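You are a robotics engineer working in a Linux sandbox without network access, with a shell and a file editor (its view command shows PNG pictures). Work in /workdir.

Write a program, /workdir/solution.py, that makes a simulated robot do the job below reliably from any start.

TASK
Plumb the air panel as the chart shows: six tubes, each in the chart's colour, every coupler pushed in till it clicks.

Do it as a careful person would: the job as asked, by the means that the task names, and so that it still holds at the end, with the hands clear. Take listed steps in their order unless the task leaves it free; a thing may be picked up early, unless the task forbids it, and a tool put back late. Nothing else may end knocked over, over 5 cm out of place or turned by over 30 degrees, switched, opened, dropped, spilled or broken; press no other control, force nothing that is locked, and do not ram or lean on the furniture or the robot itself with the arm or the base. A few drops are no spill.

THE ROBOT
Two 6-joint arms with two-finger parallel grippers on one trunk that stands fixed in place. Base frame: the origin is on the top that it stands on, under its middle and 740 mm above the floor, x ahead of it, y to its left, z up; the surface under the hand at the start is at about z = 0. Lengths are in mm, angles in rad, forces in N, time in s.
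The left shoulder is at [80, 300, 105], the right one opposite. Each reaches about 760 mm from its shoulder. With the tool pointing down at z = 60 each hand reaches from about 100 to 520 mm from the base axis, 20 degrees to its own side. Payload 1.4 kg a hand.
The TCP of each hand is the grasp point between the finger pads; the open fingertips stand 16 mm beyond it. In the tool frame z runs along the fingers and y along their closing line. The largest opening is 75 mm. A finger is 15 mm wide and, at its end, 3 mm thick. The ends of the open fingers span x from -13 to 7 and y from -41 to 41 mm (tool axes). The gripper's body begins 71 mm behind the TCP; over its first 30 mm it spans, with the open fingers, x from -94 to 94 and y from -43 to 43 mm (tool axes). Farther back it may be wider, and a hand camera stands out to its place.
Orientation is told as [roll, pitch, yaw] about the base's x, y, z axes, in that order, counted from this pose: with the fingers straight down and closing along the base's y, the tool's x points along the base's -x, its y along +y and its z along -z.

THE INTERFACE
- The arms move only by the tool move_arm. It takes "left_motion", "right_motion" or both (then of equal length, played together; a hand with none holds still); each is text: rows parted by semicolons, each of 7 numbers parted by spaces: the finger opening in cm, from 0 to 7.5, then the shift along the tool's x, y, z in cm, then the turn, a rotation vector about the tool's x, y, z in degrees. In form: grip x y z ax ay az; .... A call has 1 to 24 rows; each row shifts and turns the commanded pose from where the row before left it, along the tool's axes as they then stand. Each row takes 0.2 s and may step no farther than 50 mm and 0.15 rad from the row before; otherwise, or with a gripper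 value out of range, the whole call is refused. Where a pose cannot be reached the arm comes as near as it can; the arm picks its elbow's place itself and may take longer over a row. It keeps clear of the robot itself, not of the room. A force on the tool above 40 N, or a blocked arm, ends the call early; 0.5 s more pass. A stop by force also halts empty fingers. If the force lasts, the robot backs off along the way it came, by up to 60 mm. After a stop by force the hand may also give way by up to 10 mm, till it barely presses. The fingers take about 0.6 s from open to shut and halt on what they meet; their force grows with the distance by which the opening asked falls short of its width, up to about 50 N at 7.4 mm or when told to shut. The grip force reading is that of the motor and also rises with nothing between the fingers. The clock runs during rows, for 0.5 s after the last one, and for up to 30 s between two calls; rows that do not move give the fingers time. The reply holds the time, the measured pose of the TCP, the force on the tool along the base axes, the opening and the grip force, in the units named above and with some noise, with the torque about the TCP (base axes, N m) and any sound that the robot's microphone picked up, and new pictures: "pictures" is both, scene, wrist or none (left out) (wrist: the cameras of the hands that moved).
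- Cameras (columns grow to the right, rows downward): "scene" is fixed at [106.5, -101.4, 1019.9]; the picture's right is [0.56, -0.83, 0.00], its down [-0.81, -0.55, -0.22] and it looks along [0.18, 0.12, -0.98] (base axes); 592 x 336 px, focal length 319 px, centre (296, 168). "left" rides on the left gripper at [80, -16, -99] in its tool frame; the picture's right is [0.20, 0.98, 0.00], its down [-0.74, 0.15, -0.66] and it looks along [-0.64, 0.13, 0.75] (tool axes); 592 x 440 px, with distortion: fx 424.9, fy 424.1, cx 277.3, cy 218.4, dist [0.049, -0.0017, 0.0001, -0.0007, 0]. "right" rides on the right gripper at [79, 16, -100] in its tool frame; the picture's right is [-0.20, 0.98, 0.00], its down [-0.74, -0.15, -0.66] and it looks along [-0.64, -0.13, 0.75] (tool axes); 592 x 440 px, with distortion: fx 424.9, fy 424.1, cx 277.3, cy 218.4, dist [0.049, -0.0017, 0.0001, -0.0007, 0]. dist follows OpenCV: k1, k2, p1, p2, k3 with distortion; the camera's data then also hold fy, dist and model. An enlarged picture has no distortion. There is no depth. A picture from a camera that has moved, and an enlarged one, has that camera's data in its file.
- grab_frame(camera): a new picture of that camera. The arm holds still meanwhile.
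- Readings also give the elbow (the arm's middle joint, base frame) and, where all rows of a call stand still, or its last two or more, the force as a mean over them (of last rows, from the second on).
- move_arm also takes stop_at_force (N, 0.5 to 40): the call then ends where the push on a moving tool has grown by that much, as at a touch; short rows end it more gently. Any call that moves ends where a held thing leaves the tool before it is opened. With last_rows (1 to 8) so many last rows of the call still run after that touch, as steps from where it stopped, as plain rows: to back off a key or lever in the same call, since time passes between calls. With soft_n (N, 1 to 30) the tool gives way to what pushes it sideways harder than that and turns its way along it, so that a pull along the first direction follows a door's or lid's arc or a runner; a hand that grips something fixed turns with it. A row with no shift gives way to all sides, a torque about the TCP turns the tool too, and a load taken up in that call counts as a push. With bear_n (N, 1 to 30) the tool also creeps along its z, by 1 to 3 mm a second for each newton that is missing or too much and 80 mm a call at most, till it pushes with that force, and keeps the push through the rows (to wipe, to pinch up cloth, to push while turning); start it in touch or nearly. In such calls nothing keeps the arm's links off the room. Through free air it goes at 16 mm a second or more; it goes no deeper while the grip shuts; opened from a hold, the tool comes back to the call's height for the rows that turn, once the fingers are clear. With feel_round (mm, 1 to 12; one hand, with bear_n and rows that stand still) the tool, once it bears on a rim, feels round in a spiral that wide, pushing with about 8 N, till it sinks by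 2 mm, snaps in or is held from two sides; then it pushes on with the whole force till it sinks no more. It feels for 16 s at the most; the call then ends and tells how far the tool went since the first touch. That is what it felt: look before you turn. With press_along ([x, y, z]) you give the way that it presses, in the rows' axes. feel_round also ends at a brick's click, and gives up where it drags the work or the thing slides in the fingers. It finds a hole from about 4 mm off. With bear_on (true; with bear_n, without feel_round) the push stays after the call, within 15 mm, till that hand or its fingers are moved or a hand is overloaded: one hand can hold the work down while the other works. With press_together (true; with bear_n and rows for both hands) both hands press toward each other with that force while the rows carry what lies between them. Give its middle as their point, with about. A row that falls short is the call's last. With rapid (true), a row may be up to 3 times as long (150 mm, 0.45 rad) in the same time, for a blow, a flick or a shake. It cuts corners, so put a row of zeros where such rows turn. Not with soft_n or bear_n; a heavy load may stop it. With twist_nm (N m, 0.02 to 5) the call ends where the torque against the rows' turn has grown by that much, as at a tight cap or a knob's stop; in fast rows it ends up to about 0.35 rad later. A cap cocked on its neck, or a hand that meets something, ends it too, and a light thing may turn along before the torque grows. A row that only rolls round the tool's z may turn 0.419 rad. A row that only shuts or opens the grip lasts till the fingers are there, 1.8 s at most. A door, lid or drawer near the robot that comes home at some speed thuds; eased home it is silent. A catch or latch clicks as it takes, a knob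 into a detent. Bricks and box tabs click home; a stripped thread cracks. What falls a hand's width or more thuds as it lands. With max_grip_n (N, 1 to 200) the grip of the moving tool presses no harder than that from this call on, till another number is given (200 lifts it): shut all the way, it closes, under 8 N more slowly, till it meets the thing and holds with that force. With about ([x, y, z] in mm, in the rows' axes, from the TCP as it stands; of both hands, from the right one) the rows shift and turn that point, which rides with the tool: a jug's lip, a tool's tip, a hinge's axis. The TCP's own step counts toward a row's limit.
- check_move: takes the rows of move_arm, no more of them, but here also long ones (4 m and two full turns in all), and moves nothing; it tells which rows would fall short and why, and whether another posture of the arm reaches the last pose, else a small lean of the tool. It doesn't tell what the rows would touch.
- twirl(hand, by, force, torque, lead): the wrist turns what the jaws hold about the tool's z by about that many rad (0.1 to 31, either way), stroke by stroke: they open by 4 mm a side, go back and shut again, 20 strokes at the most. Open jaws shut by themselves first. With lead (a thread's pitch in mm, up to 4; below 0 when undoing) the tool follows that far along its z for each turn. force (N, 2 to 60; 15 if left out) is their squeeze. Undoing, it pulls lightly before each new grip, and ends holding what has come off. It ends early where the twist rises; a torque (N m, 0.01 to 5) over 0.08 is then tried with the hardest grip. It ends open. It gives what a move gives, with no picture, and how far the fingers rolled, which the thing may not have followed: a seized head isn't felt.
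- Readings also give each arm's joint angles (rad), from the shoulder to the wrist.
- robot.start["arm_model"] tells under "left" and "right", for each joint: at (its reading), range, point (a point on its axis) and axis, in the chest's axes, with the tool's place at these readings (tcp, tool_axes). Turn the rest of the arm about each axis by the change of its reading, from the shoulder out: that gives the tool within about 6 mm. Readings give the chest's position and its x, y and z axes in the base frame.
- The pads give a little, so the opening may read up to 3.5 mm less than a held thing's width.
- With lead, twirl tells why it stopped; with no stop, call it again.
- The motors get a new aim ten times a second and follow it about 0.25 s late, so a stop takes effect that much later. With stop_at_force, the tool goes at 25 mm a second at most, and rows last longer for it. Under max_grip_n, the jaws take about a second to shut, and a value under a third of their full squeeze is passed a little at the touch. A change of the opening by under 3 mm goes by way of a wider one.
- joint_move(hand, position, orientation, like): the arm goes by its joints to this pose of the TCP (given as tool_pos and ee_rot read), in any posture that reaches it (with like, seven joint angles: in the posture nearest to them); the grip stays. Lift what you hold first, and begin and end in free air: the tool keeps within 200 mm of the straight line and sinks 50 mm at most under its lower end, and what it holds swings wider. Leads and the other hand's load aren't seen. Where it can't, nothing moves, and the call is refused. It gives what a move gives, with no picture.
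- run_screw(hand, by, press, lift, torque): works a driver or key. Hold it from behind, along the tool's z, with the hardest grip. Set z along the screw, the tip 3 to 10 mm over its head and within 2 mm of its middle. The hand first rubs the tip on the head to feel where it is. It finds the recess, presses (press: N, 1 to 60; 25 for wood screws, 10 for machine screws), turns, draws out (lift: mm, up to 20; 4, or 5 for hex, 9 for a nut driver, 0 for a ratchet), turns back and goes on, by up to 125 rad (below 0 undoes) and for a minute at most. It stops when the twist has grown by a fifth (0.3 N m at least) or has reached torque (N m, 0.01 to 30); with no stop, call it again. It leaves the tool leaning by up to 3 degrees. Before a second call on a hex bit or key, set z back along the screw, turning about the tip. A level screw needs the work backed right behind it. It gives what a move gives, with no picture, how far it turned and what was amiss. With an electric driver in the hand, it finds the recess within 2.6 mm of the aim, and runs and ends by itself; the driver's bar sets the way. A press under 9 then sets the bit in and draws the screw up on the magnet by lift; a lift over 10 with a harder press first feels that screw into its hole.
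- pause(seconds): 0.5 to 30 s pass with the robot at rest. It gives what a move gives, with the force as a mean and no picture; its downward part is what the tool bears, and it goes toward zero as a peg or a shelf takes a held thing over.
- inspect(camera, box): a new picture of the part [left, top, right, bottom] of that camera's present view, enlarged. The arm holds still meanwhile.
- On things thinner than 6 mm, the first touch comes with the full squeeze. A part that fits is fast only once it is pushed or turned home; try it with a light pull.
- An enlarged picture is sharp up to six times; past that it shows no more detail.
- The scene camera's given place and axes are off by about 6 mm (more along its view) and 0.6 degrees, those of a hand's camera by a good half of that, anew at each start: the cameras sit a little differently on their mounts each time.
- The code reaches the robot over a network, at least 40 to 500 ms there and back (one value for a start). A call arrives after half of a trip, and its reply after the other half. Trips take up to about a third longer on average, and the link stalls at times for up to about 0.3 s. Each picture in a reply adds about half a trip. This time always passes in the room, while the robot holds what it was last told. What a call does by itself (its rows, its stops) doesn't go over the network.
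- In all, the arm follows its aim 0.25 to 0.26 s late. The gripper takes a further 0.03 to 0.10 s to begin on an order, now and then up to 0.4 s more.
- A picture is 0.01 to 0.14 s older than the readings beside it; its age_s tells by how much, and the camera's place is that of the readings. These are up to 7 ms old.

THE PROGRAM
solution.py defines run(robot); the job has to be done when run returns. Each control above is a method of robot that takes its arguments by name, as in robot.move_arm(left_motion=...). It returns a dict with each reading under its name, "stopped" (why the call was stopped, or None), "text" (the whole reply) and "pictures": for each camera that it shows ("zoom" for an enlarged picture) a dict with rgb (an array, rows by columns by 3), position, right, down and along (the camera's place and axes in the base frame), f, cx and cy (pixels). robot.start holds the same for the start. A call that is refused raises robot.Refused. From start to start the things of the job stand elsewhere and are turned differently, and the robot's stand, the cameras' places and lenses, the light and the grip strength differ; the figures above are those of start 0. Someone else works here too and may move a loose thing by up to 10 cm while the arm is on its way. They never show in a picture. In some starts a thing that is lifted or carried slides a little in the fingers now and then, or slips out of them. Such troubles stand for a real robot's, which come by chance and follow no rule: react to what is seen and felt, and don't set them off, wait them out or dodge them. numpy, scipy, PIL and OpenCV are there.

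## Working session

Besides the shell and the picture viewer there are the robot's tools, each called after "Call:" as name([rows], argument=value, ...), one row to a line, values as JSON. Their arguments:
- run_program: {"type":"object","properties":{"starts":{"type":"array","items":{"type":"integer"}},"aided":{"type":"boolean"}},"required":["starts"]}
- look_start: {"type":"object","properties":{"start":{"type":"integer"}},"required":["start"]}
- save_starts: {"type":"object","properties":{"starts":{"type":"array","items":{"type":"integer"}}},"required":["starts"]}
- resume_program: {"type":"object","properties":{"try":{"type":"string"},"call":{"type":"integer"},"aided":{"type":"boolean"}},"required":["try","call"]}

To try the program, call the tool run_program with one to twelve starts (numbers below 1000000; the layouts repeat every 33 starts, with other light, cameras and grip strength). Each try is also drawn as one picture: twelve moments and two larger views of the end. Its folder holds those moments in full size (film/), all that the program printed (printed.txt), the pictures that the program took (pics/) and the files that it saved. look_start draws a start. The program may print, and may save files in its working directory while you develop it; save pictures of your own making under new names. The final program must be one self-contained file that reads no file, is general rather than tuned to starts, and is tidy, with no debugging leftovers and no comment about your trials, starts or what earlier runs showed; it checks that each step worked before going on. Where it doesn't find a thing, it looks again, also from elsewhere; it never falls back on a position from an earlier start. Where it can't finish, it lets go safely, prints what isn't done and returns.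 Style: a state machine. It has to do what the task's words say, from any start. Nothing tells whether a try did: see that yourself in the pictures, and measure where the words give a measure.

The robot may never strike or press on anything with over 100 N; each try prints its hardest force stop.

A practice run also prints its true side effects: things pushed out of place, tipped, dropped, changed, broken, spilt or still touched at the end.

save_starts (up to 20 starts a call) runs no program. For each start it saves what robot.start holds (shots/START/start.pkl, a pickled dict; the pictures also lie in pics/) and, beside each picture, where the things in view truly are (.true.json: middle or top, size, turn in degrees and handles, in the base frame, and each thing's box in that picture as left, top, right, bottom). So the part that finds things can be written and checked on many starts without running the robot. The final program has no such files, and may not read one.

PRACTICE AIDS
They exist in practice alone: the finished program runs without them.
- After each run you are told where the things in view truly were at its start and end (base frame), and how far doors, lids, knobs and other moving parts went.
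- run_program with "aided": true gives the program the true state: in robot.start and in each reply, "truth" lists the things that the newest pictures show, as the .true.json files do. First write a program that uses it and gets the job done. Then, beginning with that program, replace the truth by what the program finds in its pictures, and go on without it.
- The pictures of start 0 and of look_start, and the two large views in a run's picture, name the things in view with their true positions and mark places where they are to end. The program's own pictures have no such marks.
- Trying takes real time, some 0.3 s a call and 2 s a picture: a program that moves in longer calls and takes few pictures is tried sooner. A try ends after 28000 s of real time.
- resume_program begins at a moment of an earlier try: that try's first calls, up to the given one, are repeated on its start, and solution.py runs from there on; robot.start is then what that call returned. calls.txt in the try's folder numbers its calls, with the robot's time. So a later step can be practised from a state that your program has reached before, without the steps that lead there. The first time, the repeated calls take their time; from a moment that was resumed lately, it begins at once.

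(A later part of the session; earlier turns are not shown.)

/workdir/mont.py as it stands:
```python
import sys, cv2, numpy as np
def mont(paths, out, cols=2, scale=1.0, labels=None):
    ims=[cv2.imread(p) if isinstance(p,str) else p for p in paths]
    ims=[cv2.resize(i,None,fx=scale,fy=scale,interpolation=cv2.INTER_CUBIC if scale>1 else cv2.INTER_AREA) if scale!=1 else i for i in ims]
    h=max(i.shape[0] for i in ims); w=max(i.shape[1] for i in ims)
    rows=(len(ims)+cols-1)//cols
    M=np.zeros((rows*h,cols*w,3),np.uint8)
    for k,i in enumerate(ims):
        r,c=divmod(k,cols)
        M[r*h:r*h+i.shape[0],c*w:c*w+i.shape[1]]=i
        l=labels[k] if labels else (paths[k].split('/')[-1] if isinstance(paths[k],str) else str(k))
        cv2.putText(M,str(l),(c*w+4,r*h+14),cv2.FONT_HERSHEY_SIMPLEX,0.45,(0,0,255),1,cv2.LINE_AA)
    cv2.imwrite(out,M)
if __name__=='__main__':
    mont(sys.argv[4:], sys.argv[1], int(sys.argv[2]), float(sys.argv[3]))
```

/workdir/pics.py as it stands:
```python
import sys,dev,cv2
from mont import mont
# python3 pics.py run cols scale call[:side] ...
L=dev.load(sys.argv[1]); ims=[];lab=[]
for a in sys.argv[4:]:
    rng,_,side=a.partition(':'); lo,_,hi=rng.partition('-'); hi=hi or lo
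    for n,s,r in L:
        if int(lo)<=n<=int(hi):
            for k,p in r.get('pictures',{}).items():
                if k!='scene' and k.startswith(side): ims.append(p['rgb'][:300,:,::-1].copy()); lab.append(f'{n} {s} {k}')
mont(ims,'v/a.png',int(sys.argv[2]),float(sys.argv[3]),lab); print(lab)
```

Call:
run_program(starts=[67,68,69,72,74,76,77,78,79,81,82,85], aided=true)

```text
start 67: the program ran to its end; ended at 257 s after 150 calls; force stops 0; side effects: none; picture: runs/023_start67/film.png
truly, at the start (base frame, mm): black air tube middle [191.0, 269.0, 4.0]; black coupler middle [289.0, 316.0, 7.0], turned -82.0 degrees; black coupler middle [299.0, 253.0, 7.0], turned -82.0 degrees; blue air tube middle [263.0, 184.0, 4.0]; blue coupler middle [368.0, 214.0, 7.0], turned -91.0 degrees; blue coupler middle [367.0, 150.0, 7.0], turned -91.0 degrees; yellow air tube middle [228.0, 27.0, 4.0]; yellow coupler middle [317.0, 90.0, 7.0], turned -71.0 degrees; yellow coupler middle [338.0, 30.0, 7.0], turned -71.0 degrees; blue air tube middle [277.0, -92.0, 4.0]; blue coupler middle [358.0, -18.0, 7.0], turned -65.0 degrees; blue coupler middle [385.0, -76.0, 7.0], turned -65.0 degrees; yellow air tube middle [241.0, -131.0, 6.0]; yellow coupler middle [346.0, -123.0, 8.0], turned -107.0 degrees; yellow coupler middle [339.0, -190.0, 7.0], turned -107.0 degrees; black air tube middle [250.0, -365.0, 4.0]
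truly, at the end (base frame, mm): black air tube middle [343.0, 195.0, 28.0]; black coupler middle [435.0, 300.0, 40.0], turned -90.0 degrees; black coupler middle [435.0, 90.0, 40.0], turned -91.0 degrees; blue air tube middle [339.0, 135.0, 21.0]; blue coupler middle [435.0, 220.0, 40.0], turned -90.0 degrees; blue coupler middle [435.0, 50.0, 40.0], turned -90.0 degrees; yellow air tube middle [337.0, 91.0, 23.0]; yellow coupler middle [435.0, 170.0, 40.0], turned -90.0 degrees; yellow coupler middle [435.0, 10.0, 40.0], turned -90.0 degrees; blue air tube middle [337.0, -109.0, 23.0]; blue coupler middle [435.0, -30.0, 40.0], turned -90.0 degrees; blue coupler middle [435.0, -190.0, 40.0], turned -91.0 degrees; yellow air tube middle [339.0, -155.0, 22.0]; yellow coupler middle [435.0, -70.0, 40.0], turned -90.0 degrees; yellow coupler middle [435.0, -240.0, 40.0], turned -90.0 degrees; black air tube middle [344.0, -214.0, 28.0]
RESULT plugged 12 tries [1.  1.  1.  1.  1.  1.  1.  1.1 1.  1.  1.  1. ] calls 150 t 256.8 cpu 23

start 68: the program ran to its end; ended at 284 s after 147 calls; force stops 0; side effects: none; picture: runs/023_start68/film.png
truly, at the start (base frame, mm): black air tube middle [255.0, 311.0, 4.0]; black coupler middle [347.0, 370.0, 7.0], turned -74.0 degrees; black coupler middle [364.0, 309.0, 7.0], turned -74.0 degrees; blue air tube middle [271.0, 186.0, 4.0]; blue coupler middle [368.0, 237.0, 7.0], turned -79.0 degrees; blue coupler middle [380.0, 174.0, 7.0], turned -79.0 degrees; yellow air tube middle [273.0, 47.0, 4.0]; yellow coupler middle [381.0, 61.0, 7.0], turned -100.0 degrees; yellow coupler middle [371.0, -2.0, 7.0], turned -100.0 degrees; blue air tube middle [247.0, -77.0, 4.0]; blue coupler middle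 [354.0, -60.0, 7.0], turned -98.0 degrees; blue coupler middle [345.0, -124.0, 7.0], turned -98.0 degrees; yellow air tube middle [214.0, -217.0, 4.0]; yellow coupler middle [310.0, -166.0, 7.0], turned -79.0 degrees; yellow coupler middle [322.0, -229.0, 7.0], turned -79.0 degrees; black air tube middle [286.0, -393.0, 4.0]
truly, at the end (base frame, mm): black air tube middle [344.0, 195.0, 26.0]; black coupler middle [435.0, 300.0, 40.0], turned -90.0 degrees; black coupler middle [435.0, 90.0, 40.0], turned -90.0 degrees; blue air tube middle [338.0, 135.0, 23.0]; blue coupler middle [435.0, 220.0, 40.0], turned -90.0 degrees; blue coupler middle [435.0, 50.0, 40.0], turned -90.0 degrees; yellow air tube middle [338.0, 88.0, 20.0]; yellow coupler middle [435.0, 170.0, 39.0], turned -89.0 degrees; yellow coupler middle [435.0, 10.0, 40.0], turned -90.0 degrees; blue air tube middle [338.0, -110.0, 21.0]; blue coupler middle [435.0, -30.0, 40.0], turned -90.0 degrees; blue coupler middle [435.0, -190.0, 40.0], turned -90.0 degrees; yellow air tube middle [339.0, -155.0, 23.0]; yellow coupler middle [435.0, -70.0, 40.0], turned -90.0 degrees; yellow coupler middle [435.0, -240.0, 40.0], turned -90.0 degrees; black air tube middle [344.0, -215.0, 26.0]
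RESULT plugged 12 tries [1. 1. 1. 1. 1. 1. 1. 1. 1. 1. 1. 1.] calls 147 t 283.4 cpu 28

start 69: the program ran to its end; ended at 273 s after 146 calls; force stops 0; side effects: none; picture: runs/023_start69/film.png
truly, at the start (base frame, mm): black air tube middle [302.0, 306.0, 4.0]; black coupler middle [408.0, 329.0, 7.0], turned -95.0 degrees; black coupler middle [403.0, 265.0, 7.0], turned -95.0 degrees; blue air tube middle [265.0, 168.0, 4.0]; blue coupler middle [374.0, 162.0, 7.0], turned -110.0 degrees; blue coupler middle [352.0, 102.0, 7.0], turned -110.0 degrees; yellow air tube middle [237.0, 35.0, 4.0]; yellow coupler middle [346.0, 44.0, 7.0], turned -103.0 degrees; yellow coupler middle [332.0, -19.0, 7.0], turned -103.0 degrees; blue air tube middle [279.0, -99.0, 4.0]; blue coupler middle [380.0, -59.0, 7.0], turned -85.0 degrees; blue coupler middle [386.0, -122.0, 7.0], turned -85.0 degrees; yellow air tube middle [223.0, -254.0, 4.0]; yellow coupler middle [330.0, -234.0, 7.0], turned -97.0 degrees; yellow coupler middle [323.0, -298.0, 7.0], turned -97.0 degrees; black air tube middle [286.0, -423.0, 4.0]
truly, at the end (base frame, mm): black air tube middle [344.0, 144.0, 27.0]; black coupler middle [435.0, 250.0, 40.0], turned -90.0 degrees; black coupler middle [435.0, 40.0, 40.0], turned -90.0 degrees; blue air tube middle [338.0, 85.0, 21.0]; blue coupler middle [435.0, 170.0, 40.0], turned -90.0 degrees; blue coupler middle [433.0, 0.0, 39.0], turned -90.0 degrees; yellow air tube middle [337.0, 40.0, 23.0]; yellow coupler middle [435.0, 120.0, 40.0], turned -90.0 degrees; yellow coupler middle [435.0, -40.0, 40.0], turned -90.0 degrees; blue air tube middle [338.0, -160.0, 21.0]; blue coupler middle [435.0, -80.0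, 40.0], turned -90.0 degrees; blue coupler middle [435.0, -240.0, 40.0], turned -90.0 degrees; yellow air tube middle [339.0, -205.0, 23.0]; yellow coupler middle [435.0, -120.0, 40.0], turned -90.0 degrees; yellow coupler middle [435.0, -290.0, 40.0], turned -90.0 degrees; black air tube middle [344.0, -265.0, 27.0]
RESULT plugged 12 tries [2. 1. 1. 1. 1. 1. 1. 1. 1. 1. 1. 1.] calls 146 t 273.0 cpu 21

start 72: the program ran to its end; ended at 315 s after 168 calls; force stops 0; side effects: none; picture: runs/023_start72/film.png
truly, at the start (base frame, mm): black air tube middle [254.0, 271.0, 4.0]; black coupler middle [362.0, 280.0, 7.0], turned -102.0 degrees; black coupler middle [349.0, 218.0, 7.0], turned -102.0 degrees; blue air tube middle [192.0, 119.0, 4.0]; blue coupler middle [294.0, 157.0, 7.0], turned -87.0 degrees; blue coupler middle [298.0, 93.0, 7.0], turned -87.0 degrees; yellow air tube middle [229.0, -36.0, 4.0]; yellow coupler middle [312.0, 36.0, 7.0], turned -66.0 degrees; yellow coupler middle [338.0, -23.0, 7.0], turned -66.0 degrees; blue air tube middle [255.0, -125.0, 4.0]; blue coupler middle [356.0, -80.0, 7.0], turned -83.0 degrees; blue coupler middle [362.0, -144.0, 7.0], turned -84.0 degrees; yellow air tube middle [185.0, -163.0, 6.0]; yellow coupler middle [286.0, -114.0, 7.0], turned -78.0 degrees; yellow coupler middle [290.0, -178.0, 7.0], turned -80.0 degrees; black air tube middle [252.0, -347.0, 4.0]
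truly, at the end (base frame, mm): black air tube middle [344.0, 145.0, 26.0]; black coupler middle [435.0, 250.0, 40.0], turned -90.0 degrees; black coupler middle [435.0, 40.0, 40.0], turned -90.0 degrees; blue air tube middle [338.0, 84.0, 23.0]; blue coupler middle [435.0, 170.0, 40.0], turned -89.0 degrees; blue coupler middle [435.0, 0.0, 40.0], turned -90.0 degrees; yellow air tube middle [338.0, 40.0, 21.0]; yellow coupler middle [435.0, 120.0, 40.0], turned -90.0 degrees; yellow coupler middle [435.0, -40.0, 40.0], turned -90.0 degrees; blue air tube middle [341.0, -176.0, 21.0]; blue coupler middle [435.0, -80.0, 40.0], turned -89.0 degrees; blue coupler middle [435.0, -240.0, 40.0], turned -90.0 degrees; yellow air tube middle [340.0, -195.0, 23.0]; yellow coupler middle [435.0, -120.0, 40.0], turned -90.0 degrees; yellow coupler middle [434.0, -290.0, 40.0], turned -91.0 degrees; black air tube middle [344.0, -264.0, 27.0]
RESULT plugged 12 tries [1. 1. 1. 1. 1. 1. 1. 2. 1. 1. 1. 1.] calls 168 t 315.3 cpu 29

start 74: the program crashed; ended at 603 s after 279 calls; force stops 0; side effects: none; picture: runs/023_start74/film.png
truly, at the start (base frame, mm): black air tube middle [253.0, 264.0, 4.0]; black coupler middle [362.0, 279.0, 7.0], turned -99.0 degrees; black coupler middle [351.0, 216.0, 7.0], turned -99.0 degrees; blue air tube middle [250.0, 133.0, 4.0]; blue coupler middle [353.0, 169.0, 7.0], turned -88.0 degrees; blue coupler middle [355.0, 105.0, 7.0], turned -88.0 degrees; yellow air tube middle [260.0, 20.0, 4.0]; yellow coupler middle [369.0, 25.0, 7.0], turned -105.0 degrees; yellow coupler middle [353.0, -37.0, 7.0], turned -105.0 degrees; blue air tube middle [249.0, -119.0, 4.0]; blue coupler middle [350.0, -78.0, 7.0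], turned -85.0 degrees; blue coupler middle [355.0, -141.0, 7.0], turned -85.0 degrees; yellow air tube middle [258.0, -219.0, 4.0]; yellow coupler middle [367.0, -229.0, 7.0], turned -112.0 degrees; yellow coupler middle [343.0, -289.0, 7.0], turned -112.0 degrees; black air tube middle [284.0, -411.0, 4.0]
truly, at the end (base frame, mm): black air tube middle [253.0, 264.0, 4.0]; black coupler middle [362.0, 279.0, 7.0], turned -99.0 degrees; black coupler middle [351.0, 216.0, 7.0], turned -99.0 degrees; blue air tube middle [317.0, 3.0, 16.0]; blue coupler middle [354.0, 154.0, 7.0], turned -28.0 degrees; blue coupler middle [435.0, -80.0, 40.0], turned -90.0 degrees; yellow air tube middle [260.0, 20.0, 4.0]; yellow coupler middle [369.0, 25.0, 7.0], turned -105.0 degrees; yellow coupler middle [353.0, -37.0, 7.0], turned -105.0 degrees; blue air tube middle [306.0, -199.0, 16.0]; blue coupler middle [353.0, -78.0, 7.0], turned -46.0 degrees; blue coupler middle [435.0, -240.0, 40.0], turned -90.0 degrees; yellow air tube middle [258.0, -219.0, 4.0]; yellow coupler middle [367.0, -229.0, 7.0], turned -112.0 degrees; yellow coupler middle [343.0, -289.0, 7.0], turned -112.0 degrees; black air tube middle [284.0, -411.0, 4.0]
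RESULT plugged 2 tries [0.  0.6 3.1 0.  0.6 2.5 1.  1.  0.  2.  1.  0. ] calls 279 t 602.6 cpu 160
time cap

start 76: the program ran to its end; ended at 276 s after 145 calls; force stops 0; side effects: none; picture: runs/023_start76/film.png
truly, at the start (base frame, mm): black air tube middle [236.0, 366.0, 4.0]; black coupler middle [345.0, 371.0, 7.0], turned -105.0 degrees; black coupler middle [329.0, 309.0, 7.0], turned -105.0 degrees; blue air tube middle [254.0, 233.0, 4.0]; blue coupler middle [363.0, 237.0, 7.0], turned -105.0 degrees; blue coupler middle [346.0, 175.0, 7.0], turned -105.0 degrees; yellow air tube middle [227.0, 76.0, 4.0]; yellow coupler middle [335.0, 97.0, 7.0], turned -96.0 degrees; yellow coupler middle [328.0, 33.0, 7.0], turned -96.0 degrees; blue air tube middle [266.0, -40.0, 4.0]; blue coupler middle [370.0, -5.0, 7.0], turned -88.0 degrees; blue coupler middle [372.0, -69.0, 7.0], turned -88.0 degrees; yellow air tube middle [179.0, -204.0, 4.0]; yellow coupler middle [272.0, -146.0, 7.0], turned -76.0 degrees; yellow coupler middle [288.0, -208.0, 7.0], turned -76.0 degrees; black air tube middle [248.0, -374.0, 4.0]
truly, at the end (base frame, mm): black air tube middle [344.0, 194.0, 27.0]; black coupler middle [435.0, 300.0, 40.0], turned -89.0 degrees; black coupler middle [435.0, 90.0, 40.0], turned -90.0 degrees; blue air tube middle [338.0, 135.0, 23.0]; blue coupler middle [435.0, 220.0, 40.0], turned -90.0 degrees; blue coupler middle [435.0, 50.0, 40.0], turned -90.0 degrees; yellow air tube middle [338.0, 90.0, 22.0]; yellow coupler middle [435.0, 170.0, 40.0], turned -90.0 degrees; yellow coupler middle [435.0, 10.0, 40.0], turned -90.0 degrees; blue air tube middle [338.0, -110.0, 21.0]; blue coupler middle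 [435.0, -30.0, 40.0], turned -90.0 degrees; blue coupler middle [435.0, -190.0, 40.0], turned -90.0 degrees; yellow air tube middle [339.0, -154.0, 24.0]; yellow coupler middle [435.0, -70.0, 40.0], turned -90.0 degrees; yellow coupler middle [435.0, -240.0, 40.0], turned -90.0 degrees; black air tube middle [344.0, -215.0, 27.0]
RESULT plugged 12 tries [1. 1. 1. 1. 1. 1. 1. 1. 1. 1. 1. 1.] calls 145 t 276.3 cpu 18

start 77: the program ran to its end; ended at 278 s after 171 calls; force stops 0; side effects: none; picture: runs/023_start77/film.png
truly, at the start (base frame, mm): black air tube middle [268.0, 252.0, 6.0]; black coupler middle [336.0, 336.0, 7.0], turned -58.0 degrees; black coupler middle [373.0, 284.0, 7.0], turned -57.0 degrees; blue air tube middle [237.0, 223.0, 5.0]; blue coupler middle [348.0, 227.0, 8.0], turned -109.0 degrees; blue coupler middle [328.0, 162.0, 7.0], turned -105.0 degrees; yellow air tube middle [237.0, 96.0, 4.0]; yellow coupler middle [342.0, 124.0, 7.0], turned -92.0 degrees; yellow coupler middle [340.0, 60.0, 7.0], turned -92.0 degrees; blue air tube middle [258.0, -4.0, 4.0]; blue coupler middle [369.0, -16.0, 7.0], turned -108.0 degrees; blue coupler middle [341.0, -69.0, 7.0], turned -110.0 degrees; yellow air tube middle [284.0, -117.0, 4.0]; yellow coupler middle [392.0, -122.0, 7.0], turned -107.0 degrees; yellow coupler middle [372.0, -183.0, 7.0], turned -109.0 degrees; black air tube middle [179.0, -364.0, 4.0]
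truly, at the end (base frame, mm): black air tube middle [348.0, 192.0, 37.0]; black coupler middle [435.0, 300.0, 40.0], turned -90.0 degrees; black coupler middle [435.0, 90.0, 40.0], turned -91.0 degrees; blue air tube middle [349.0, 128.0, 28.0]; blue coupler middle [435.0, 220.0, 40.0], turned -89.0 degrees; blue coupler middle [435.0, 50.0, 40.0], turned -90.0 degrees; yellow air tube middle [338.0, 88.0, 20.0]; yellow coupler middle [435.0, 170.0, 40.0], turned -90.0 degrees; yellow coupler middle [435.0, 10.0, 40.0], turned -90.0 degrees; blue air tube middle [339.0, -125.0, 24.0]; blue coupler middle [435.0, -30.0, 40.0], turned -89.0 degrees; blue coupler middle [435.0, -190.0, 40.0], turned -89.0 degrees; yellow air tube middle [340.0, -145.0, 23.0]; yellow coupler middle [435.0, -70.0, 40.0], turned -90.0 degrees; yellow coupler middle [435.0, -240.0, 40.0], turned -90.0 degrees; black air tube middle [344.0, -215.0, 27.0]
RESULT plugged 12 tries [1.  1.  1.  1.1 1.  1.  1.  1.  1.  1.  1.  1. ] calls 171 t 277.6 cpu 24

start 78: the program ran to its end; ended at 249 s after 157 calls; force stops 0; side effects: none; picture: runs/023_start78/film.png
truly, at the start (base frame, mm): black air tube middle [261.0, 385.0, 4.0]; black coupler middle [369.0, 369.0, 7.0], turned -116.0 degrees; black coupler middle [341.0, 311.0, 7.0], turned -116.0 degrees; blue air tube middle [248.0, 190.0, 4.0]; blue coupler middle [352.0, 223.0, 7.0], turned -89.0 degrees; blue coupler middle [353.0, 159.0, 7.0], turned -89.0 degrees; yellow air tube middle [229.0, 104.0, 4.0]; yellow coupler middle [338.0, 94.0, 7.0], turned -112.0 degrees; yellow coupler middle [314.0, 35.0, 7.0], turned -112.0 degrees; blue air tube middle [247.0, -6.0, 4.0]; blue coupler middle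 [356.0, -18.0, 7.0], turned -114.0 degrees; blue coupler middle [330.0, -77.0, 7.0], turned -114.0 degrees; yellow air tube middle [279.0, -126.0, 4.0]; yellow coupler middle [388.0, -122.0, 7.0], turned -105.0 degrees; yellow coupler middle [371.0, -183.0, 7.0], turned -105.0 degrees; black air tube middle [182.0, -356.0, 4.0]
truly, at the end (base frame, mm): black air tube middle [344.0, 195.0, 26.0]; black coupler middle [435.0, 300.0, 40.0], turned -90.0 degrees; black coupler middle [435.0, 90.0, 40.0], turned -90.0 degrees; blue air tube middle [338.0, 135.0, 24.0]; blue coupler middle [435.0, 220.0, 40.0], turned -90.0 degrees; blue coupler middle [434.0, 50.0, 40.0], turned -90.0 degrees; yellow air tube middle [338.0, 89.0, 21.0]; yellow coupler middle [435.0, 170.0, 40.0], turned -89.0 degrees; yellow coupler middle [435.0, 10.0, 40.0], turned -90.0 degrees; blue air tube middle [339.0, -125.0, 24.0]; blue coupler middle [435.0, -30.0, 40.0], turned -90.0 degrees; blue coupler middle [435.0, -190.0, 40.0], turned -89.0 degrees; yellow air tube middle [341.0, -145.0, 23.0]; yellow coupler middle [435.0, -70.0, 40.0], turned -90.0 degrees; yellow coupler middle [435.0, -240.0, 40.0], turned -90.0 degrees; black air tube middle [344.0, -215.0, 28.0]
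RESULT plugged 12 tries [1. 1. 1. 1. 1. 1. 1. 1. 1. 1. 1. 1.] calls 157 t 249.3 cpu 21

start 79: the program ran to its end; ended at 286 s after 168 calls; force stops 0; side effects: none; picture: runs/023_start79/film.png
truly, at the start (base frame, mm): black air tube middle [288.0, 256.0, 6.0]; black coupler middle [371.0, 326.0, 7.0], turned -68.0 degrees; black coupler middle [397.0, 268.0, 7.0], turned -66.0 degrees; blue air tube middle [263.0, 230.0, 5.0]; blue coupler middle [371.0, 215.0, 8.0], turned -114.0 degrees; blue coupler middle [344.0, 158.0, 7.0], turned -113.0 degrees; yellow air tube middle [275.0, 35.0, 4.0]; yellow coupler middle [366.0, 95.0, 7.0], turned -74.0 degrees; yellow coupler middle [384.0, 33.0, 7.0], turned -74.0 degrees; blue air tube middle [254.0, -107.0, 4.0]; blue coupler middle [355.0, -66.0, 7.0], turned -85.0 degrees; blue coupler middle [360.0, -130.0, 7.0], turned -85.0 degrees; yellow air tube middle [283.0, -229.0, 4.0]; yellow coupler middle [379.0, -176.0, 7.0], turned -78.0 degrees; yellow coupler middle [392.0, -239.0, 7.0], turned -78.0 degrees; black air tube middle [282.0, -380.0, 4.0]
truly, at the end (base frame, mm): black air tube middle [348.0, 193.0, 35.0]; black coupler middle [435.0, 300.0, 40.0], turned -89.0 degrees; black coupler middle [435.0, 90.0, 40.0], turned -91.0 degrees; blue air tube middle [348.0, 129.0, 27.0]; blue coupler middle [435.0, 219.0, 40.0], turned -88.0 degrees; blue coupler middle [435.0, 50.0, 40.0], turned -90.0 degrees; yellow air tube middle [339.0, 86.0, 20.0]; yellow coupler middle [435.0, 170.0, 40.0], turned -90.0 degrees; yellow coupler middle [435.0, 10.0, 40.0], turned -90.0 degrees; blue air tube middle [337.0, -111.0, 23.0]; blue coupler middle [435.0, -30.0,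 40.0], turned -90.0 degrees; blue coupler middle [435.0, -190.0, 40.0], turned -90.0 degrees; yellow air tube middle [339.0, -154.0, 21.0]; yellow coupler middle [435.0, -70.0, 39.0], turned -90.0 degrees; yellow coupler middle [435.0, -240.0, 40.0], turned -90.0 degrees; black air tube middle [344.0, -214.0, 27.0]
RESULT plugged 12 tries [1. 1. 1. 1. 1. 1. 1. 1. 1. 1. 1. 1.] calls 168 t 285.7 cpu 21

start 81: the program ran to its end; ended at 268 s after 166 calls; force stops 0; side effects: none; picture: runs/023_start81/film.png
truly, at the start (base frame, mm): black air tube middle [180.0, 414.0, 4.0]; black coupler middle [288.0, 397.0, 7.0], turned -116.0 degrees; black coupler middle [259.0, 340.0, 7.0], turned -116.0 degrees; blue air tube middle [251.0, 261.0, 4.0]; blue coupler middle [349.0, 308.0, 7.0], turned -81.0 degrees; blue coupler middle [359.0, 245.0, 7.0], turned -81.0 degrees; yellow air tube middle [267.0, 171.0, 4.0]; yellow coupler middle [375.0, 189.0, 7.0], turned -97.0 degrees; yellow coupler middle [366.0, 126.0, 7.0], turned -97.0 degrees; blue air tube middle [293.0, 63.0, 4.0]; blue coupler middle [402.0, 56.0, 7.0], turned -111.0 degrees; blue coupler middle [379.0, -4.0, 7.0], turned -111.0 degrees; yellow air tube middle [240.0, -54.0, 4.0]; yellow coupler middle [347.0, -78.0, 7.0], turned -120.0 degrees; yellow coupler middle [315.0, -134.0, 7.0], turned -120.0 degrees; black air tube middle [261.0, -213.0, 4.0]
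truly, at the end (base frame, mm): black air tube middle [344.0, 294.0, 28.0]; black coupler middle [435.0, 400.0, 40.0], turned -90.0 degrees; black coupler middle [435.0, 190.0, 40.0], turned -90.0 degrees; blue air tube middle [339.0, 234.0, 21.0]; blue coupler middle [435.0, 320.0, 40.0], turned -90.0 degrees; blue coupler middle [435.0, 150.0, 40.0], turned -90.0 degrees; yellow air tube middle [337.0, 190.0, 23.0]; yellow coupler middle [435.0, 270.0, 40.0], turned -90.0 degrees; yellow coupler middle [435.0, 110.0, 40.0], turned -90.0 degrees; blue air tube middle [338.0, -9.0, 21.0]; blue coupler middle [435.0, 70.0, 40.0], turned -90.0 degrees; blue coupler middle [435.0, -90.0, 40.0], turned -90.0 degrees; yellow air tube middle [339.0, -55.0, 23.0]; yellow coupler middle [435.0, 30.0, 40.0], turned -90.0 degrees; yellow coupler middle [435.0, -140.0, 40.0], turned -90.0 degrees; black air tube middle [344.0, -115.0, 27.0]
RESULT plugged 12 tries [1. 1. 1. 1. 1. 1. 1. 1. 1. 1. 1. 1.] calls 166 t 267.9 cpu 29

start 82: the program ran to its end; ended at 290 s after 147 calls; force stops 0; side effects: none; picture: runs/023_start82/film.png
truly, at the start (base frame, mm): black air tube middle [265.0, 269.0, 4.0]; black coupler middle [353.0, 333.0, 7.0], turned -71.0 degrees; black coupler middle [374.0, 272.0, 7.0], turned -71.0 degrees; blue air tube middle [183.0, 120.0, 4.0]; blue coupler middle [273.0, 181.0, 7.0], turned -73.0 degrees; blue coupler middle [292.0, 120.0, 7.0], turned -73.0 degrees; yellow air tube middle [259.0, 65.0, 4.0]; yellow coupler middle [366.0, 103.0, 7.0], turned -98.0 degrees; yellow coupler middle [358.0, 40.0, 7.0], turned -98.0 degrees; blue air tube middle [247.0, -115.0, 4.0]; blue coupler middle [340.0, -57.0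, 7.0], turned -75.0 degrees; blue coupler middle [356.0, -119.0, 7.0], turned -75.0 degrees; yellow air tube middle [237.0, -220.0, 4.0]; yellow coupler middle [341.0, -189.0, 7.0], turned -90.0 degrees; yellow coupler middle [341.0, -253.0, 7.0], turned -90.0 degrees; black air tube middle [271.0, -294.0, 4.0]
truly, at the end (base frame, mm): black air tube middle [344.0, 195.0, 26.0]; black coupler middle [435.0, 300.0, 40.0], turned -90.0 degrees; black coupler middle [435.0, 90.0, 40.0], turned -90.0 degrees; blue air tube middle [338.0, 135.0, 23.0]; blue coupler middle [435.0, 220.0, 40.0], turned -90.0 degrees; blue coupler middle [435.0, 50.0, 40.0], turned -90.0 degrees; yellow air tube middle [339.0, 81.0, 21.0]; yellow coupler middle [435.0, 170.0, 40.0], turned -90.0 degrees; yellow coupler middle [435.0, 10.0, 40.0], turned -90.0 degrees; blue air tube middle [338.0, -110.0, 21.0]; blue coupler middle [435.0, -30.0, 40.0], turned -90.0 degrees; blue coupler middle [435.0, -190.0, 40.0], turned -90.0 degrees; yellow air tube middle [339.0, -155.0, 23.0]; yellow coupler middle [435.0, -70.0, 40.0], turned -90.0 degrees; yellow coupler middle [435.0, -240.0, 40.0], turned -90.0 degrees; black air tube middle [345.0, -224.0, 27.0]
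RESULT plugged 12 tries [1. 1. 1. 1. 1. 1. 1. 1. 1. 1. 1. 1.] calls 147 t 290.1 cpu 21

start 85: the program ran to its end; ended at 466 s after 248 calls; force stops 0; side effects: none; picture: runs/023_start85/film.png
truly, at the start (base frame, mm): black air tube middle [241.0, 263.0, 5.0]; black coupler middle [316.0, 343.0, 7.0], turned -60.0 degrees; black coupler middle [346.0, 287.0, 7.0], turned -61.0 degrees; blue air tube middle [252.0, 205.0, 6.0]; blue coupler middle [356.0, 238.0, 8.0], turned -89.0 degrees; blue coupler middle [356.0, 175.0, 7.0], turned -89.0 degrees; yellow air tube middle [225.0, 53.0, 6.0]; yellow coupler middle [331.0, 77.0, 7.0], turned -95.0 degrees; yellow coupler middle [326.0, 13.0, 8.0], turned -94.0 degrees; blue air tube middle [303.0, -10.0, 4.0]; blue coupler middle [409.0, 18.0, 7.0], turned -92.0 degrees; blue coupler middle [406.0, -46.0, 7.0], turned -92.0 degrees; yellow air tube middle [274.0, -168.0, 4.0]; yellow coupler middle [380.0, -140.0, 7.0], turned -93.0 degrees; yellow coupler middle [377.0, -204.0, 7.0], turned -93.0 degrees; black air tube middle [297.0, -333.0, 4.0]
truly, at the end (base frame, mm): black air tube middle [346.0, 191.0, 37.0]; black coupler middle [435.0, 300.0, 40.0], turned -89.0 degrees; black coupler middle [435.0, 90.0, 40.0], turned -91.0 degrees; blue air tube middle [351.0, 128.0, 30.0]; blue coupler middle [435.0, 220.0, 40.0], turned -89.0 degrees; blue coupler middle [435.0, 50.0, 40.0], turned -90.0 degrees; yellow air tube middle [339.0, 87.0, 17.0]; yellow coupler middle [435.0, 170.0, 40.0], turned -90.0 degrees; yellow coupler middle [433.0, 10.0, 39.0], turned -90.0 degrees; blue air tube middle [337.0, -110.0, 24.0]; blue coupler middle [435.0, -30.0, 40.0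], turned -90.0 degrees; blue coupler middle [435.0, -190.0, 40.0], turned -91.0 degrees; yellow air tube middle [339.0, -154.0, 22.0]; yellow coupler middle [435.0, -70.0, 40.0], turned -90.0 degrees; yellow coupler middle [435.0, -240.0, 40.0], turned -91.0 degrees; black air tube middle [344.0, -214.0, 27.0]
RESULT plugged 12 tries [1.  1.  1.  1.1 1.  1.  7.  1.  1.  1.  1.  1. ] calls 248 t 465.6 cpu 52
```

```bash
cd /workdir; head -8 runs/023_start74/log.txt | cut -c1-400; ALL=1 python3 brief.py 023_start74 | cut -c1-330 | head -24; python3 pics.py 023_start74 4 0.66 1-7
```

```text
[0 t=0] survey 
stock al387,287/-9(1.00,0.00) al370,211/-9(0.98,0.00) ul373,150/2(0.95,0.01) ur350,105/4(0.92,0.02) ul380,81/3(0.99,0.01) ll363,26/-13(1.00,0.01) lr381,-11/-13(1.00,0.01) ll347,-35/-12(0.99,0.01) ur350,-140/5(0.93,0.00) lr362,-229/-20(1.01,0.01) ar364,-345/15(0.96,0.00) ar386,-405/15(0.95,0.00)
panel [441.05 -60.49  -0.  ]
left 0 [ 0.  0.  0. -0. -0. -0.  0. -0.  0.] [-1.22  1.71 -0.99] rms 0.01
right 45 [-0.07  0.15 -0.42  0.8  -0.78 -2.53  0.05  0.04  0.37] [ 0.62 -3.12 -3.47] rms 0.65
[13 t=23] choose 
[13 t=23] approach SIDE B
   T [369.0, 25.0, 7.0] -15.0 90
===== 023_start74
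[0 t=0] survey stock al387,287/-9 al370,211/-9 ul373,150/2 ur350,105/4 ul380,81/3 ll363,26/-13 lr381,-11/-13 ll347,-35/-12 ur350,-140/5 lr362,-229/-20 ar364,-345/15 ar386,-405/15
[13 t=23] SIDE B
[20 t=42] scan stock al387,286/-9 al353,187/-6 ul375,150/2 ur359,140/1 ul352,106/3 ur382,81/3 ll365,25/-12 lr388,-12/-13 ll347,-36/-12 lr375,-83/-11 ar365,-345/15 ar386,-405/14
[23 t=50] 1B H363,-72/-13(1.0,0.01)dip-5
[25 t=53] scan stock al387,286/-9 al359,247/-5 ar354,186/-6 ul374,150/2 ur359,140/1 ul352,105/4 ur381,81/3 ll365,25/-12 lr388,-13/-13 ll348,-36/-12 lr376,-85/-11 ar387,-405/15
[28 t=62] END A
[34 t=70] scan stock al387,286/-9 al375,222/-10 ar354,189/-6 ul374,149/2 ur351,108/3 ul381,80/3 ll364,27/-12 lr389,-11/-13 ll348,-35/-12 lr376,-82/-11 ur352,-140/6 ar365,-345/15
[37 t=79] 2A H351,105/1 G z0.2 g12.8 s2.0 P14:16,-1,0 snap OK
[46 t=98] END A H351,-141/5 G z1.3 g12.8 s0.5 P14:16,-1,0 snap OK
[55 t=114] 1B H362,-72/-13(1.0,0.01)dip-5
[58 t=119] scan stock al388,286/-9 al375,221/-10 ar354,187/-6 ul377,134/63 ll364,24/-12 lr389,-13/-13 ll348,-35/-12(1.00,0.12) ul349,-78/43 lr376,-84/-11 ar387,-405/16
[61 t=127] 1B H372,-5/-15dip-5
[63 t=131] scan stock al387,286/-9 al358,247/-5 ar353,186/-6 ul378,134/63 ll364,25/-12 lr387,-13/-13 ll348,-36/-12(1.00,0.12) ul349,-78/43 lr375,-84/-11 ar365,-345/15
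[66 t=139] 1B H363,-72/-13(1.0,0.01)dip-5
[68 t=143] scan stock al387,286/-9 al360,248/-5 ar354,187/-6 ul376,134/63 ll363,25/-12 lr388,-13/-13 ll348,-35/-12(0.97,0.12) ul349,-78/43 lr375,-84/-12 ar365,-344/15
[71 t=151] 1B H363,-72/-13(1.0,0.01)dip-5
[73 t=155] scan stock al387,286/-9 al353,187/-7 ul377,134/63 ll364,25/-12 lr388,-13/-13 ll348,-35/-12(1.00,0.12) ul349,-78/43 lr375,-85/-11 ar366,-345/15 ar387,-405/15
[76 t=163] 1B H373,-5/-15dip-5
[78 t=166] scan stock al387,286/-9 al353,187/-6 ul376,134/63 ll363,25/-12 lr388,-13/-13 ll347,-35/-12(0.98,0.12) ul349,-78/43 lr375,-84/-11 ar365,-345/15 ar386,-404/15
[81 t=174] 1B H363,-72/-13(1.0,0.01)dip-5
[83 t=178] scan stock al387,287/-9 al353,186/-6 ul377,134/63 ll364,24/-12 lr388,-13/-13 ll349,-36/-12(0.99,0.12) ul350,-78/43 lr375,-84/-11 ar365,-345/15 ar386,-405/15
[86 t=186] 1B H362,-72/-13(1.0,0.01)dip-5
[88 t=189] scan stock al387,286/-9 al353,187/-6 ul377,133/63 ll364,24/-12 lr387,-13/-13 ll348,-35/-12(1.01,0.12) ul349,-78/43 lr374,-84/-11 ar365,-344/15 ar386,-404/15
['1 survey right', '1 survey left', '2 survey right', '2 survey left', '3 survey right', '3 survey left', '4 survey right', '4 survey left', '5 survey right', '5 survey left', '6 survey right', '6 survey left', '7 survey right', '7 survey left']
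```

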